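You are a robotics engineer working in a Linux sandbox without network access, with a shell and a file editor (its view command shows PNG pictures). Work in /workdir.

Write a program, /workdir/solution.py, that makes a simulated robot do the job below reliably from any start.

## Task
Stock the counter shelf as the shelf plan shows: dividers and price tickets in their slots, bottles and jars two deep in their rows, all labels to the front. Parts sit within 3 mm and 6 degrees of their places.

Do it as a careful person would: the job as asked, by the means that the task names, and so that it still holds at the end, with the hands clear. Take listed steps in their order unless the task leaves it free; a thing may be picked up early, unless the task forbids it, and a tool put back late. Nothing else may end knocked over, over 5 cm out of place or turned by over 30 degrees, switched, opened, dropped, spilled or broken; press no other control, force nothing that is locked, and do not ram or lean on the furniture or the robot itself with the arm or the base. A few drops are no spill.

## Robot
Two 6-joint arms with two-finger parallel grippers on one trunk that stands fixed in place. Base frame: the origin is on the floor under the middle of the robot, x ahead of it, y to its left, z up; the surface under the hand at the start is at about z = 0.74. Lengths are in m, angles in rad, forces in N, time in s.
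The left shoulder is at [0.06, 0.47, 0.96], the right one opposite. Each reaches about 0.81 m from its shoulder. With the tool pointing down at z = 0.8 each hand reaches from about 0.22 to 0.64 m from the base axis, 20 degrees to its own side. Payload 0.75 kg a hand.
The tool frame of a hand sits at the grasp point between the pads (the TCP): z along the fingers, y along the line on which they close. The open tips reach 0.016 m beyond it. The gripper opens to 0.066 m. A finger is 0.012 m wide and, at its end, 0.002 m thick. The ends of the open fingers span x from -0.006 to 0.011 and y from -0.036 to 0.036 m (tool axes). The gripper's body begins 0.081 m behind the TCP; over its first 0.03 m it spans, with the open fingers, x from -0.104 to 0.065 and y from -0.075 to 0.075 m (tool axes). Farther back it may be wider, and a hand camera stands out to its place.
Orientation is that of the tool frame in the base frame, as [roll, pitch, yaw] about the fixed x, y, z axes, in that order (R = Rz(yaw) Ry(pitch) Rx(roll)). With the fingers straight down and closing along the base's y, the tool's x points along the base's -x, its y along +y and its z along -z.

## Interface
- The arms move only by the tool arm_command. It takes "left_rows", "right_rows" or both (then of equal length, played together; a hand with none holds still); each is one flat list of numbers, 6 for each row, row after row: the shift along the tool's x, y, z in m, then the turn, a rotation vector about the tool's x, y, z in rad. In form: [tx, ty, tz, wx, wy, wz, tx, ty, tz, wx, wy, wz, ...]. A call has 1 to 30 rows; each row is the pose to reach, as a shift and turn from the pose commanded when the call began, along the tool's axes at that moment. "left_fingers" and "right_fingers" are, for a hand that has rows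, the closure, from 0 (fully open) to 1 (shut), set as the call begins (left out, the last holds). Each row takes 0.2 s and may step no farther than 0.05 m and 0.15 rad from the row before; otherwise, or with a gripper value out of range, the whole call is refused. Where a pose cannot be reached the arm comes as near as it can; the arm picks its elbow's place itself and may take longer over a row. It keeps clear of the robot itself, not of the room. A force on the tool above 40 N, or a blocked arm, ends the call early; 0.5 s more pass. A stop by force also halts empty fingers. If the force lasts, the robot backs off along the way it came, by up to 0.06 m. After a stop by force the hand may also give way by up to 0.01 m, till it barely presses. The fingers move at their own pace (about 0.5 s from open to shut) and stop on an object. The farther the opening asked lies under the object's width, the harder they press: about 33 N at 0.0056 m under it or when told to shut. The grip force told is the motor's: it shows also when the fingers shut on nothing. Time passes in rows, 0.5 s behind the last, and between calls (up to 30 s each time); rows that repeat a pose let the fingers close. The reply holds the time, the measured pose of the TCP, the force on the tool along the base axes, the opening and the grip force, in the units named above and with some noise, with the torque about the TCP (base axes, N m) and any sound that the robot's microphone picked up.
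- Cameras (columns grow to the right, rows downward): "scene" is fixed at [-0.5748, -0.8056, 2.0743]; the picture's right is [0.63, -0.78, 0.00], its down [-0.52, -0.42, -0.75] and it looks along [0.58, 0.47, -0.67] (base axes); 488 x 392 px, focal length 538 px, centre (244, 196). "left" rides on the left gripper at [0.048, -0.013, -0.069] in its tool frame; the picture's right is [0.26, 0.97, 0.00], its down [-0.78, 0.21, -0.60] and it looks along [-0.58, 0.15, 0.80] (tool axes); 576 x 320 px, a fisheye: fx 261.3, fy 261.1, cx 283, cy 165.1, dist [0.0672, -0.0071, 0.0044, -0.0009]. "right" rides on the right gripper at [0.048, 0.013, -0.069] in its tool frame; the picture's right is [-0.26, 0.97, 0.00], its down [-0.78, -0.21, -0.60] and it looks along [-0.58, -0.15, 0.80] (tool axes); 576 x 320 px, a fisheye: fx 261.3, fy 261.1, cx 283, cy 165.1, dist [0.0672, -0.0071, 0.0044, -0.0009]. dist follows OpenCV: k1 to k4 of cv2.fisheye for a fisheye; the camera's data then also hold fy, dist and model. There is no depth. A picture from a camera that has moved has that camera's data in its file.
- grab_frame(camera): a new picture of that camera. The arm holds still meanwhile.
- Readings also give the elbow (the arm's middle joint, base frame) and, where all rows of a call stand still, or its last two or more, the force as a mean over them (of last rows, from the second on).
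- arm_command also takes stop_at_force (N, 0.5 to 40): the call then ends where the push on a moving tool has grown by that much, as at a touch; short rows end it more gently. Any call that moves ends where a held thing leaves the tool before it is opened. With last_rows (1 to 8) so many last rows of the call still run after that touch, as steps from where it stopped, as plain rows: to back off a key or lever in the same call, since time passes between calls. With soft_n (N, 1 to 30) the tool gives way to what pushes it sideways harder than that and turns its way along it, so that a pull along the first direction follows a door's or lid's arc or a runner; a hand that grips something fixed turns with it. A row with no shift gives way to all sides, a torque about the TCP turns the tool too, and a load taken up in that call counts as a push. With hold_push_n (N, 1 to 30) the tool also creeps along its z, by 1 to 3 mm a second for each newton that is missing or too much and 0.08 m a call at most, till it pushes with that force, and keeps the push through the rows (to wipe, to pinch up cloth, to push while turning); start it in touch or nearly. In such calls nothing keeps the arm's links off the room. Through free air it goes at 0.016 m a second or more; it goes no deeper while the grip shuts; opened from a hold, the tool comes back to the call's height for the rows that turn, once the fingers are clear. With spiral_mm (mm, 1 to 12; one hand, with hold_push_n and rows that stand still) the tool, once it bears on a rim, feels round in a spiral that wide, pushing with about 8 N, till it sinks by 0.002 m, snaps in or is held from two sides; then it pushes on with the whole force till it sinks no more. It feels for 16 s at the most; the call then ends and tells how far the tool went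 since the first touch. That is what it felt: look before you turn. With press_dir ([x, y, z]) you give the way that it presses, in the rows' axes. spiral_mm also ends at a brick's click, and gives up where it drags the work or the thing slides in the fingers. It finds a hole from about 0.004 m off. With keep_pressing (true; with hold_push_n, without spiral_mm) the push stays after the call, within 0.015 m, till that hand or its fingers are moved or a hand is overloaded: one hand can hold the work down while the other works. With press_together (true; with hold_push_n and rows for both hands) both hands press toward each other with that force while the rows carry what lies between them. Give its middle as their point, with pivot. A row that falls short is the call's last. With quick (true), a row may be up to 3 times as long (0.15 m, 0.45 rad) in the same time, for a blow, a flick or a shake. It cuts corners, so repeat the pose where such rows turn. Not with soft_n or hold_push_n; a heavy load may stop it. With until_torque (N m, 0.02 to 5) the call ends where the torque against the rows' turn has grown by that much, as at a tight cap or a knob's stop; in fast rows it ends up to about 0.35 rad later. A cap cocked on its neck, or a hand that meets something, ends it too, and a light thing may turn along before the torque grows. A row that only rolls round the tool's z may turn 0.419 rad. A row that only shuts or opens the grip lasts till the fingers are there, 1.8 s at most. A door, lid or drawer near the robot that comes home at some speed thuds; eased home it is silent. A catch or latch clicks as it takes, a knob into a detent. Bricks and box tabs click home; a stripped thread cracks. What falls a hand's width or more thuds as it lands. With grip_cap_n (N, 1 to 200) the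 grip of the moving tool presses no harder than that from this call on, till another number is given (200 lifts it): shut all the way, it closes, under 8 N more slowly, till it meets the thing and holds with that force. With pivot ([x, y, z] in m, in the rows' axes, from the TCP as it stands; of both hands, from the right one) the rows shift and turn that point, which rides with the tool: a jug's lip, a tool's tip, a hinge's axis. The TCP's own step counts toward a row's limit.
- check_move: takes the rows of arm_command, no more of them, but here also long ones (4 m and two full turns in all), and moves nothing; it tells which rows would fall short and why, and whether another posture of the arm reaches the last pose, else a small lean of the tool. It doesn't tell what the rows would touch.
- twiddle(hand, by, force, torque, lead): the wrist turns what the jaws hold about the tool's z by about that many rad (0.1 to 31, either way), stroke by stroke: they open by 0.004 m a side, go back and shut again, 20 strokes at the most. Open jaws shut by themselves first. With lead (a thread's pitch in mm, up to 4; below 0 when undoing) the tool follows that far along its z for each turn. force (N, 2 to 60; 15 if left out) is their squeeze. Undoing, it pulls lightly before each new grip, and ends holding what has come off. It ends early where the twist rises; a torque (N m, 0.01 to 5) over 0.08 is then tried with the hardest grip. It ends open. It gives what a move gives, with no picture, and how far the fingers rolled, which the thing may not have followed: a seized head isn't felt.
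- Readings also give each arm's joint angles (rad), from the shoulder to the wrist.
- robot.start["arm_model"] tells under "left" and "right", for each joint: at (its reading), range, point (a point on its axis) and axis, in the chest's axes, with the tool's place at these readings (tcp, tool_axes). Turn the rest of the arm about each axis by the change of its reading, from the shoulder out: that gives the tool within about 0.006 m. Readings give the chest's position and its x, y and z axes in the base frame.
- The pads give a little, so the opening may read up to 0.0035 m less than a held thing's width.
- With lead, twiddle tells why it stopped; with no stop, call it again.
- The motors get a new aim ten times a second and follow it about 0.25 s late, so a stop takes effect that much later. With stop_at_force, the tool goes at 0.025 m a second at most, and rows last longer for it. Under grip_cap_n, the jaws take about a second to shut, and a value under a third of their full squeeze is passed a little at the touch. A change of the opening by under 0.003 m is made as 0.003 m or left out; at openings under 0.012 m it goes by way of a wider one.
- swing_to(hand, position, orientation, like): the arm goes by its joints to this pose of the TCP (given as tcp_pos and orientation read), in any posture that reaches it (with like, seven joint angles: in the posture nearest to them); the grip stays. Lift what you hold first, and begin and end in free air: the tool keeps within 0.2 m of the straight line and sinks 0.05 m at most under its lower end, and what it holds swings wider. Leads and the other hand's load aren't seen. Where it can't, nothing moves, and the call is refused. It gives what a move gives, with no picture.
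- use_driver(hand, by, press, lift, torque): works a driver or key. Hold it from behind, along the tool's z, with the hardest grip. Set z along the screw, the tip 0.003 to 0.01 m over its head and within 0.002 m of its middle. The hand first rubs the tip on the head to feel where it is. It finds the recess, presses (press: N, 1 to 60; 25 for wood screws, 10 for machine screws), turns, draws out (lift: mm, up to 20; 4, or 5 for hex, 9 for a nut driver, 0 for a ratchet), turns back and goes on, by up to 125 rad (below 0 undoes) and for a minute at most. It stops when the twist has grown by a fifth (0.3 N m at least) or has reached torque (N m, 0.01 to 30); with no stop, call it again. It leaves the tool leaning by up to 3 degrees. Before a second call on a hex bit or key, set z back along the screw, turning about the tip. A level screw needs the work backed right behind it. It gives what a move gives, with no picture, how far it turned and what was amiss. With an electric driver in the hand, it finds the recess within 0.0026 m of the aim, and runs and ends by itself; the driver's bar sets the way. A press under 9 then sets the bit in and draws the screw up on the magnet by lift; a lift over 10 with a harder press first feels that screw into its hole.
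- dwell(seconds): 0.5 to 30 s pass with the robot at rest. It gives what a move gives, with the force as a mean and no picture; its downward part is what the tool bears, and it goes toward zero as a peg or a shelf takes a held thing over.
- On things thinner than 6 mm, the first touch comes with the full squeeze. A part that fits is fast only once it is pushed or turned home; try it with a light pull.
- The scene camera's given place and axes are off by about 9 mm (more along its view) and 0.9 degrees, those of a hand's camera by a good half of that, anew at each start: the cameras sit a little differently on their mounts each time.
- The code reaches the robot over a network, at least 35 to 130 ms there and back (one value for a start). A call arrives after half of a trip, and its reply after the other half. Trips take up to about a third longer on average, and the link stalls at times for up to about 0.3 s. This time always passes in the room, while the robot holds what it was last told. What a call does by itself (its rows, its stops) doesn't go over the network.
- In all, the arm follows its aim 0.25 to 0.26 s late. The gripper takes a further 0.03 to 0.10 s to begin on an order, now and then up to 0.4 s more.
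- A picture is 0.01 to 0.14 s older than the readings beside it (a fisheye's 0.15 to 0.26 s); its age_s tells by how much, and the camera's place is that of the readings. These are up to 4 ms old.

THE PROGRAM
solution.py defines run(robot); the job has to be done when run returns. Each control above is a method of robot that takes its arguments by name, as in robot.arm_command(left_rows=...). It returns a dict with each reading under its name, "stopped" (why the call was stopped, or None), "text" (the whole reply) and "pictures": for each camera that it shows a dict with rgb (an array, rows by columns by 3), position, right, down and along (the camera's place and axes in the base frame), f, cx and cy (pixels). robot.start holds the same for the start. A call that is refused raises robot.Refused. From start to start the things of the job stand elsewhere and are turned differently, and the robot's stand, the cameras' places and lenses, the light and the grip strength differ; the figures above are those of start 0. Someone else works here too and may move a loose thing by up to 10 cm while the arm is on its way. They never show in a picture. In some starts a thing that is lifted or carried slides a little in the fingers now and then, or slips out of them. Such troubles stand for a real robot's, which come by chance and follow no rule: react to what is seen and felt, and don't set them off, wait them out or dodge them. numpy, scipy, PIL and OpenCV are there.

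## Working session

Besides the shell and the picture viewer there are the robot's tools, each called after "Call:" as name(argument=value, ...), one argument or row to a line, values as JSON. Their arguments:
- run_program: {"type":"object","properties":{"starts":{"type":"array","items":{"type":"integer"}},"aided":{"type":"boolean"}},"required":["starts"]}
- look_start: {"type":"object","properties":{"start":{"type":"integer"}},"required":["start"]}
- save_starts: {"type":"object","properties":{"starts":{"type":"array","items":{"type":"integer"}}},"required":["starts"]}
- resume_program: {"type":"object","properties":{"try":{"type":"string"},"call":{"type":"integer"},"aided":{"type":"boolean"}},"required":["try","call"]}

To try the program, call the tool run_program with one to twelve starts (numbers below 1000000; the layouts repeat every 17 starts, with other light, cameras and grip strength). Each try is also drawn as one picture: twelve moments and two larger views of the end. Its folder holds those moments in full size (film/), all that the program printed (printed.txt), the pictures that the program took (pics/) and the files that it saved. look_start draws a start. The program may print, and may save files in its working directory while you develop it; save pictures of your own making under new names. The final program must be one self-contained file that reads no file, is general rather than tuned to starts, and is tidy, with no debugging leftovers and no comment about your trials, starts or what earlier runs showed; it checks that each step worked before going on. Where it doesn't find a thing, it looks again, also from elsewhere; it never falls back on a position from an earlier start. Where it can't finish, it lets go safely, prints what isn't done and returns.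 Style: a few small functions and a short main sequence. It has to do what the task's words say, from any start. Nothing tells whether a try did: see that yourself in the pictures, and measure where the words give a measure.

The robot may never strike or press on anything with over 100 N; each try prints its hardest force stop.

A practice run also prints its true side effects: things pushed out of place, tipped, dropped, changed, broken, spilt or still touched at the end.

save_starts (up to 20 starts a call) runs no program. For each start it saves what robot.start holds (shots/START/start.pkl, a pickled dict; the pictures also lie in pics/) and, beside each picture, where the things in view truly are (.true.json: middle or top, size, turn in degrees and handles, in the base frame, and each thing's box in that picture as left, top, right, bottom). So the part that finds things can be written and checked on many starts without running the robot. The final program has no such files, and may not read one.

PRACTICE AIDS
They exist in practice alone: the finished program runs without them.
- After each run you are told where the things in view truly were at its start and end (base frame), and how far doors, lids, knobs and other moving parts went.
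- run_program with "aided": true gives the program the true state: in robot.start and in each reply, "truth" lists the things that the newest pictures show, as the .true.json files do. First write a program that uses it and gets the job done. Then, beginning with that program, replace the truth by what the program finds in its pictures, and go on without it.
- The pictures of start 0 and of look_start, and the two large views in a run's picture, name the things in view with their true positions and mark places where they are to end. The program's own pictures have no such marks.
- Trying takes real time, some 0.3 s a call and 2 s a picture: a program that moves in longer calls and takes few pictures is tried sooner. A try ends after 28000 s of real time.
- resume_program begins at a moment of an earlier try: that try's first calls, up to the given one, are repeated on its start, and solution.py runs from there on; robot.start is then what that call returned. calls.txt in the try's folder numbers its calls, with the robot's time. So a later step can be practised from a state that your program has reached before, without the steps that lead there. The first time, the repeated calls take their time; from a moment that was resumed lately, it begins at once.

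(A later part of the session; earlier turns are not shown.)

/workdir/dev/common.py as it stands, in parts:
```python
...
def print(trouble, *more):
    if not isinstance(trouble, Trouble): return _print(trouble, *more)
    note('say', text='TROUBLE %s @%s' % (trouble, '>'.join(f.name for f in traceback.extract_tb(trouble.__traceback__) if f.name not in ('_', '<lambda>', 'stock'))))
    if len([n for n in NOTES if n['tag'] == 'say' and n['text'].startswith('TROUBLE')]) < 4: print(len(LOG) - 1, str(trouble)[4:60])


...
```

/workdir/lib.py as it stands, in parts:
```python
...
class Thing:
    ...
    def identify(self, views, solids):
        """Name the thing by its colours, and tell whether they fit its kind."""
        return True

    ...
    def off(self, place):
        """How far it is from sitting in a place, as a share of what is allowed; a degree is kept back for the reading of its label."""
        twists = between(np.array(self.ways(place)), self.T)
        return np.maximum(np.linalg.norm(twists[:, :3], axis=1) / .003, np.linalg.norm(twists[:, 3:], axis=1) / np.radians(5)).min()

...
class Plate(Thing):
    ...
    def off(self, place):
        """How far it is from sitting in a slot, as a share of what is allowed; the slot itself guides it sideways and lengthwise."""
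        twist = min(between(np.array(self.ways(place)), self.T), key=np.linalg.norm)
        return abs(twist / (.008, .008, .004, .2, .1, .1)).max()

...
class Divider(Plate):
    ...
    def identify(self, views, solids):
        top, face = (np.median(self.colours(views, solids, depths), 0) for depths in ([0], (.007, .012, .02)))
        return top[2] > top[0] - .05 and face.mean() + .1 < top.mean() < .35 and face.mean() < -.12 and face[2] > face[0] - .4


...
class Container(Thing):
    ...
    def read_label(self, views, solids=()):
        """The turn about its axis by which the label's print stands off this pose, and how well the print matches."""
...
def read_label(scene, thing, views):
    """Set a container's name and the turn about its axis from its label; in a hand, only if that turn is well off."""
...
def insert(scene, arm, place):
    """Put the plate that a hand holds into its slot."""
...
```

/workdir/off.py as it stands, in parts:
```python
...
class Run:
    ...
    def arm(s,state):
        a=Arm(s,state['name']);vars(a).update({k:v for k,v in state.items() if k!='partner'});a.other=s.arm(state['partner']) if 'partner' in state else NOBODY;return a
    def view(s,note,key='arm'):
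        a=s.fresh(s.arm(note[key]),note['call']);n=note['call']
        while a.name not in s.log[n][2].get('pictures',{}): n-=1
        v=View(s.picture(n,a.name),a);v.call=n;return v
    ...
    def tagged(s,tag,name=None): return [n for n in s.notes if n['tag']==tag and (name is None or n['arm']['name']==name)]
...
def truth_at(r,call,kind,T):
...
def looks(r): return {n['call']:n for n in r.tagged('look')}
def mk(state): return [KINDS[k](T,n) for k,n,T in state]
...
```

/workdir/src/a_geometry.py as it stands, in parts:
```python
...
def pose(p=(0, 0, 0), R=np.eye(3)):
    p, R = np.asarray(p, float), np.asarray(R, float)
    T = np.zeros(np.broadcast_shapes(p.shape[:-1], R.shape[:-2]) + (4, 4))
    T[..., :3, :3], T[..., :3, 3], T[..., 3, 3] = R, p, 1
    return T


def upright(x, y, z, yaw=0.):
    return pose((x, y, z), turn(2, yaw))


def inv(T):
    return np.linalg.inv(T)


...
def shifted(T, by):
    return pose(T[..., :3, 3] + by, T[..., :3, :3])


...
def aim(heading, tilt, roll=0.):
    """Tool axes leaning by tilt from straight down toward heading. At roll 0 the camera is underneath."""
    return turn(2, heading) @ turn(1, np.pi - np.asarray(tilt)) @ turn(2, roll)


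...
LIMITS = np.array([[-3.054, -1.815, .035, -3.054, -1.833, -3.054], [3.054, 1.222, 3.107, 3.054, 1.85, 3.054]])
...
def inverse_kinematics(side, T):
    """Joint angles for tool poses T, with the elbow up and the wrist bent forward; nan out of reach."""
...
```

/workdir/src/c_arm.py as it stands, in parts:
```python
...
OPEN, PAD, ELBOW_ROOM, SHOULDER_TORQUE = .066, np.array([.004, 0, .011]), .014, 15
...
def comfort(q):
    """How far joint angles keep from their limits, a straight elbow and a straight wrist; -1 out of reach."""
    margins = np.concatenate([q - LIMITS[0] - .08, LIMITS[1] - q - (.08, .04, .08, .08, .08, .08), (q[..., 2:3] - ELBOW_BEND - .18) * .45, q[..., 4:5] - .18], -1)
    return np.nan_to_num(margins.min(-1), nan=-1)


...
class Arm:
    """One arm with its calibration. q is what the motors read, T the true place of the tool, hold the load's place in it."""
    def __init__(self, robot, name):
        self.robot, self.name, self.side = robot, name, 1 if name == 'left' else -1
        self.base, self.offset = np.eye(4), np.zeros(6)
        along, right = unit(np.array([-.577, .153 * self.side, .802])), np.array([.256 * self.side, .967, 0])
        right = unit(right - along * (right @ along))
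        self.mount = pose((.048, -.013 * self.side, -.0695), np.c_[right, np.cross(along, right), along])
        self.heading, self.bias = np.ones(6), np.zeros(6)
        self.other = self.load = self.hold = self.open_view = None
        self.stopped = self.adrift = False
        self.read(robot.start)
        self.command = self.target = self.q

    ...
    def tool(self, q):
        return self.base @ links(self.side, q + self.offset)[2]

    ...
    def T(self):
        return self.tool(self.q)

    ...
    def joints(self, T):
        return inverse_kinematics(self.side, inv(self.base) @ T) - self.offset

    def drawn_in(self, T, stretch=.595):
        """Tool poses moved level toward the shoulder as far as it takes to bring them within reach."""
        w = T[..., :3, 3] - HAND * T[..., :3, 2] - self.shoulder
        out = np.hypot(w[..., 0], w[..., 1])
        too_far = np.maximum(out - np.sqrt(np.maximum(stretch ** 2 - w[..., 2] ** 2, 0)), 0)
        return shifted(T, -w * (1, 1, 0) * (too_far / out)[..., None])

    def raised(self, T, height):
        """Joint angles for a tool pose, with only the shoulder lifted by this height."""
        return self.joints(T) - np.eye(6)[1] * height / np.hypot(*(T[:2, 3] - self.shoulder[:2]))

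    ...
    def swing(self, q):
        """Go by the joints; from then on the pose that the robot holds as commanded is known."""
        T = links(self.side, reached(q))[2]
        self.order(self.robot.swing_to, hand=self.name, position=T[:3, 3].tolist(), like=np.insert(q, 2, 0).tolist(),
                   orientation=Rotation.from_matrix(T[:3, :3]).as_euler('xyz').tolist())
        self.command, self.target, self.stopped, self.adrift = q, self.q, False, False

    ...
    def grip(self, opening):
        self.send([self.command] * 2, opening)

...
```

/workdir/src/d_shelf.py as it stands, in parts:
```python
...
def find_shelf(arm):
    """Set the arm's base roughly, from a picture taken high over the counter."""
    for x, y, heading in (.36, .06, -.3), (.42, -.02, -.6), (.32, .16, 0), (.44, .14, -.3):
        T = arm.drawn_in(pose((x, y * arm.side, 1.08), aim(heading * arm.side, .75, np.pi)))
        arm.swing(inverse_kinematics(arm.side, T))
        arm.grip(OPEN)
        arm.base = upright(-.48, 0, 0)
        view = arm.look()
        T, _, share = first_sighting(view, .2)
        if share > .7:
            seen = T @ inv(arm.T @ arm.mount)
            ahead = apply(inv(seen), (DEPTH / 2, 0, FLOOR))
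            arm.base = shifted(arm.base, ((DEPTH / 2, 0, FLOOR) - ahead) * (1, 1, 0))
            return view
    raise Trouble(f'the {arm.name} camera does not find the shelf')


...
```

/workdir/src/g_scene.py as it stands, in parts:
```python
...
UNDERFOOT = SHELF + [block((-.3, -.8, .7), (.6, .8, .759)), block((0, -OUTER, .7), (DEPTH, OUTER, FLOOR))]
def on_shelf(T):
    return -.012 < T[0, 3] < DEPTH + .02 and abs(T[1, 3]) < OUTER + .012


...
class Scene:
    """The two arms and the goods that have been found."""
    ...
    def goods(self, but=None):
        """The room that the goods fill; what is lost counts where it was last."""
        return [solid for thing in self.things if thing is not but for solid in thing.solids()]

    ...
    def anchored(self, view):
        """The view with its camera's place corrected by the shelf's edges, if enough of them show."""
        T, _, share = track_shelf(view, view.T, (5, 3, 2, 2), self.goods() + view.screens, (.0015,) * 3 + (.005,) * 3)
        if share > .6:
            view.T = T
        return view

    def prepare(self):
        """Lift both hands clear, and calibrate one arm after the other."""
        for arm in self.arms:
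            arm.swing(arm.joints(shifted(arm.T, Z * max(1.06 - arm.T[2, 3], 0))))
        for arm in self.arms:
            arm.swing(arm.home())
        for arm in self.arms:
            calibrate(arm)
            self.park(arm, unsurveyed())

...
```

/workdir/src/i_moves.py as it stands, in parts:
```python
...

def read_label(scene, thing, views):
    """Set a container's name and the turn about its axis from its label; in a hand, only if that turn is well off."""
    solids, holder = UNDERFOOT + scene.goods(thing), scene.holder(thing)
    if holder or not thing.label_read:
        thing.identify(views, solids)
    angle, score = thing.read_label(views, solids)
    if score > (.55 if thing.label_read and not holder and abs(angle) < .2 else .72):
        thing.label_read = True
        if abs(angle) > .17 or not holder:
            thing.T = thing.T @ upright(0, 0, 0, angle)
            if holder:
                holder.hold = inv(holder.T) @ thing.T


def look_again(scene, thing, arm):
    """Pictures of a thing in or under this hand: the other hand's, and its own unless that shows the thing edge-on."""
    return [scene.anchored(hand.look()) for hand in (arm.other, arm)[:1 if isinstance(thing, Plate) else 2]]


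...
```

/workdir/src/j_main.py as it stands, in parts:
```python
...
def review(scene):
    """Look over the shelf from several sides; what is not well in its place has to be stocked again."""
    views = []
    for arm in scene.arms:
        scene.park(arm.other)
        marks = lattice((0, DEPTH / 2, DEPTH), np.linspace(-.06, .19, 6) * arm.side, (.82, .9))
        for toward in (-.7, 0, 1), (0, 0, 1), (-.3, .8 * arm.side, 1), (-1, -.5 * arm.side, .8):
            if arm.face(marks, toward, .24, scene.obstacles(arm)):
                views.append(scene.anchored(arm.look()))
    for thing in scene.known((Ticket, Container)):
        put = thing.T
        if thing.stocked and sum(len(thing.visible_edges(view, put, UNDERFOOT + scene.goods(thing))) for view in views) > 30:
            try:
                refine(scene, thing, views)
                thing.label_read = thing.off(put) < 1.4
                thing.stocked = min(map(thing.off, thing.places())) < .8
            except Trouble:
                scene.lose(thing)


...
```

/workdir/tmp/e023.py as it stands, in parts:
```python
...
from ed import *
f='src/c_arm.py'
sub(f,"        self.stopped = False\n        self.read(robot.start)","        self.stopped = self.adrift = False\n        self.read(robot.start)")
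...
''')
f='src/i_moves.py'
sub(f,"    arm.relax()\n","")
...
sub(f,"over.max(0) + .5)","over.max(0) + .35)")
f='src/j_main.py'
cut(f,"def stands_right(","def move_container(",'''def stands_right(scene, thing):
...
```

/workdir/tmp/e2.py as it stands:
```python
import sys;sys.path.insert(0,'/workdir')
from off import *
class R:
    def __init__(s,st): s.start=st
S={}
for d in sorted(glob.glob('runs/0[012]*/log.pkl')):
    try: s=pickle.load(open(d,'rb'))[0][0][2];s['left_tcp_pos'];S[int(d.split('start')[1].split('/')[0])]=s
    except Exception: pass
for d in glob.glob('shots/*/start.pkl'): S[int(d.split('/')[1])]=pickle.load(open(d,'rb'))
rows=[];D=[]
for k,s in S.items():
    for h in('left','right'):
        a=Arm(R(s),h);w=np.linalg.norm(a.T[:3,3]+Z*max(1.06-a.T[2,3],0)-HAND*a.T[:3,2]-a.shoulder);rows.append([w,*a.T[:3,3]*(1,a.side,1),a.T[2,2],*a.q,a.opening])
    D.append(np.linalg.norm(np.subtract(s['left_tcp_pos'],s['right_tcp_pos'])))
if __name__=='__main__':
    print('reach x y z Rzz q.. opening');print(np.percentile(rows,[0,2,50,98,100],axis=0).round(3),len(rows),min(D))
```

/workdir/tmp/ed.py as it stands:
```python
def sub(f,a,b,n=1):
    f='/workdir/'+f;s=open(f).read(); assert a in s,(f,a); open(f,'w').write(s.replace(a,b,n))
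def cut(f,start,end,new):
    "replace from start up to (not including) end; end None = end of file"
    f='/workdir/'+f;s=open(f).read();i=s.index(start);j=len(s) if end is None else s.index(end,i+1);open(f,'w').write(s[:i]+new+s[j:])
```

```bash
cd /workdir; export OMP_NUM_THREADS=1 OPENBLAS_NUM_THREADS=1; python3 - <<'E'
import sys,glob;sys.path.insert(0,'tmp')
from ed import *
sub('src/g_scene.py',"            arm.swing(arm.joints(shifted(arm.T, Z * max(1.06 - arm.T[2, 3], 0))))\n","            arm.swing(arm.raised(arm.T, max(1.06 - arm.T[2, 3], 0)).clip(LIMITS[0] + .05, LIMITS[1] - .05))\n")
sub('src/c_arm.py',"self.base, self.offset = np.eye(4), np.zeros(6)","self.base, self.offset = upright(-.48, 0, 0), np.zeros(6)")
sub('src/d_shelf.py','''        T = arm.drawn_in(pose((x, y * arm.side, 1.08), aim(heading * arm.side, .75, np.pi)))
        arm.swing(inverse_kinematics(arm.side, T))
        arm.grip(OPEN)
        arm.base = upright(-.48, 0, 0)
''','''        arm.swing(arm.joints(arm.drawn_in(arm.base @ pose((x, y * arm.side, 1.08), aim(heading * arm.side, .75, np.pi)))))
        arm.grip(OPEN)
''')
E
python3 build.py; cat >> tmp/e2.py <<'E'
    out=[]
    for k,s in S.items():
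        for h in('left','right'):
            a=Arm(R(s),h);q=a.raised(a.T,max(1.06-a.T[2,3],0)).clip(LIMITS[0]+.05,LIMITS[1]-.05);out.append([a.tool(q)[2,3],np.linalg.norm((a.tool(q)-a.T)[:2,3]),comfort(q)])
    print(np.percentile(out,[0,50,100],axis=0),np.isnan(out).sum())
    a=Arm(R(s),'left')
    for x,y,hd in (.36, .06, -.3), (.42, -.02, -.6), (.32, .16, 0), (.44, .14, -.3): print(comfort(a.joints(a.drawn_in(a.base@pose((x,y,1.08),aim(hd,.75,np.pi))))).round(2),end=' ')
E
python3 tmp/e2.py | tail -5; cat > tmp/e3.py <<'E'
"labels read in the review views"
import sys;sys.path.insert(0,'/workdir')
from off import *
D={}
for d in sorted(glob.glob('/workdir/runs/'+sys.argv[1])):
    r=Run(d);L=looks(r);R=[n for n in r.tagged('refine') if n['why']=='review'];R=[n for n in R if n['call']==R[0]['call']]
    th=mk(R[-1]['things']);sc=Scene(r);sc.things=th;V=[sc.anchored(r.view(L[c])) for c in R[0]['views']]
    for t in th:
        if isinstance(t,Container) and on_shelf(t.T):
            a,s=t.read_label(V,UNDERFOOT+sc.goods(t));tr=truth_at(r,R[0]['call'],type(t).__name__,t.T)
            ok=tr and np.linalg.norm(tr[0])<.006
            D.setdefault((t.name[:3],int(t.T[0,3]>.09),round(t.T[1,3],2)),[]).append((s,np.degrees(a),tr[1] if ok else np.nan))
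pickle.dump(D,open('/workdir/tmp/e3.pkl','wb'))
for k in sorted(D):
    v=np.array(D[k]);g=(v[:,0]>.55)&(abs(v[:,1])<12)
    print(k,'score',np.percentile(v[:,0],[0,50,100]).round(2),'good',g.sum(),'/',len(v),'corr',v[g,1].round(0),'prior rms %.1f read mean %.1f sd %.1f'%(np.sqrt(np.mean(v[:,2]**2)),np.mean(v[g,1]+v[g,2]),np.std(v[g,1]+v[g,2])))
E
python3 tmp/e3.py '026*' 2>/dev/null
```

```text
 [ 0.616 -0.051  0.376  1.124 -1.     1.094  0.754  1.813  0.003  1.854  1.094  0.066]] 254 0.20785028265556918
[[ 1.0593  0.     -0.03  ]
 [ 1.0599  0.0052  0.1689]
 [ 1.1244  0.0107  0.3442]] 0
0.49 0.31 0.55 0.54 ('che', 0, np.float64(-0.16)) score [0.45 0.6  0.64] good 8 / 12 corr [ 3. -0.  1.  3.  2. -0. -0.  1.] prior rms nan read mean nan sd nan
('che', 1, np.float64(-0.16)) score [0.38 0.56 0.69] good 6 / 12 corr [ 1. -2.  1.  1. -0.  1.] prior rms 0.9 read mean 0.2 sd 0.8
('cor', 0, np.float64(0.08)) score [0.71 0.79 0.84] good 12 / 12 corr [ 0.  1. -1. -1.  2. -1.  0. -1.  0.  0.  0.  1.] prior rms 1.0 read mean -0.5 sd 1.0
('cor', 0, np.float64(0.16)) score [0.66 0.75 0.83] good 12 / 12 corr [ 1.  2.  0.  0.  3. -2.  1. -1.  0.  2.  0.  2.] prior rms 1.1 read mean 0.0 sd 1.1
('cor', 1, np.float64(0.08)) score [0.66 0.77 0.85] good 12 / 12 corr [ 2.  1. -3.  0.  0. -3.  1. -1.  1. -1.  0.  2.] prior rms 1.0 read mean -0.1 sd 0.9
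('cor', 1, np.float64(0.16)) score [0.42 0.82 0.88] good 11 / 12 corr [ 1.  2. -1.  0. -5.  0. -1.  1. -1.  0.  1.] prior rms 1.2 read mean -0.7 sd 1.3
('her', 0, np.float64(-0.08)) score [0.35 0.58 0.67] good 8 / 11 corr [-0. -0. -0.  1.  1. -0. -1.  3.] prior rms 0.8 read mean 0.2 sd 0.8
('her', 1, np.float64(-0.08)) score [0.49 0.58 0.69] good 10 / 12 corr [ 2. -1. -0. -3. -0. -0.  1. -0. -1.  1.] prior rms 0.6 read mean -0.5 sd 1.1
('tan', 0, np.float64(-0.0)) score [0.4  0.64 0.7 ] good 9 / 12 corr [ 1.  3. -0.  3.  3.  2.  1. -1.  2.] prior rms nan read mean nan sd nan
('tan', 1, np.float64(-0.0)) score [0.5  0.68 0.79] good 9 / 12 corr [-0. -2. -0. -0. -0.  1.  1.  1. -1.] prior rms 0.9 read mean -0.5 sd 0.7
```

```bash
cd /workdir; export OMP_NUM_THREADS=1 OPENBLAS_NUM_THREADS=1; python3 - <<'E'
import sys,glob;sys.path.insert(0,'tmp')
from ed import *
cut('src/i_moves.py','def read_label(scene','def look_again','''def read_label(scene, thing, views):
    """Set a container's name and the turn about its axis from its label; in a hand, only if that turn is well off.
    A reading that is close to an earlier one needs less proof, and counts in part."""
    solids, holder = UNDERFOOT + scene.goods(thing), scene.holder(thing)
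    if holder or not thing.label_read:
        thing.identify(views, solids)
    angle, score = thing.read_label(views, solids)
    close = thing.label_read and abs(angle) < .17
    if score > (.55 if close else .72) and not (close and holder):
        thing.label_read, thing.T = True, thing.T @ upright(0, 0, 0, .7 * angle if close else angle)
        if holder:
            holder.hold = inv(holder.T) @ thing.T


''')
sub('src/j_main.py','''                thing.label_read = thing.off(put) < 1.4
''','''                if isinstance(thing, Container):
                    thing.label_read = thing.off(put) < 1.4
                    read_label(scene, thing, views)
''')
E
python3 build.py dev/rec.py dev/common.py dev/full.py; cp -r src tmp/src_028; python3 -c "import solution" && echo ok
```

```text
ok
```

```bash
cd /workdir && ls && wc -l solution.py src/*.py && ls runs | tail -15
```

```text
build.py
cam.py
dev
ex1.py
ex2.py
ex3.py
kin.py
lib.py
mlib.py
mont.py
off.py
ov.py
pics
plot.py
runs
shots
solution.py
src
start0
tl.py
tmp
vis.py
  2076 solution.py
   197 src/a_geometry.py
   113 src/b_view.py
   345 src/c_arm.py
   193 src/d_shelf.py
   195 src/e_things.py
    42 src/f_aLabels.py
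   140 src/f_containers.py
   129 src/g_scene.py
   150 src/h_plan.py
   219 src/i_moves.py
   165 src/j_main.py
  3964 total
026_start159
026_start160
026_start161
027_start162
027_start163
027_start164
027_start165
027_start166
027_start167
027_start168
027_start169
027_start170
027_start171
027_start172
027_start177
```

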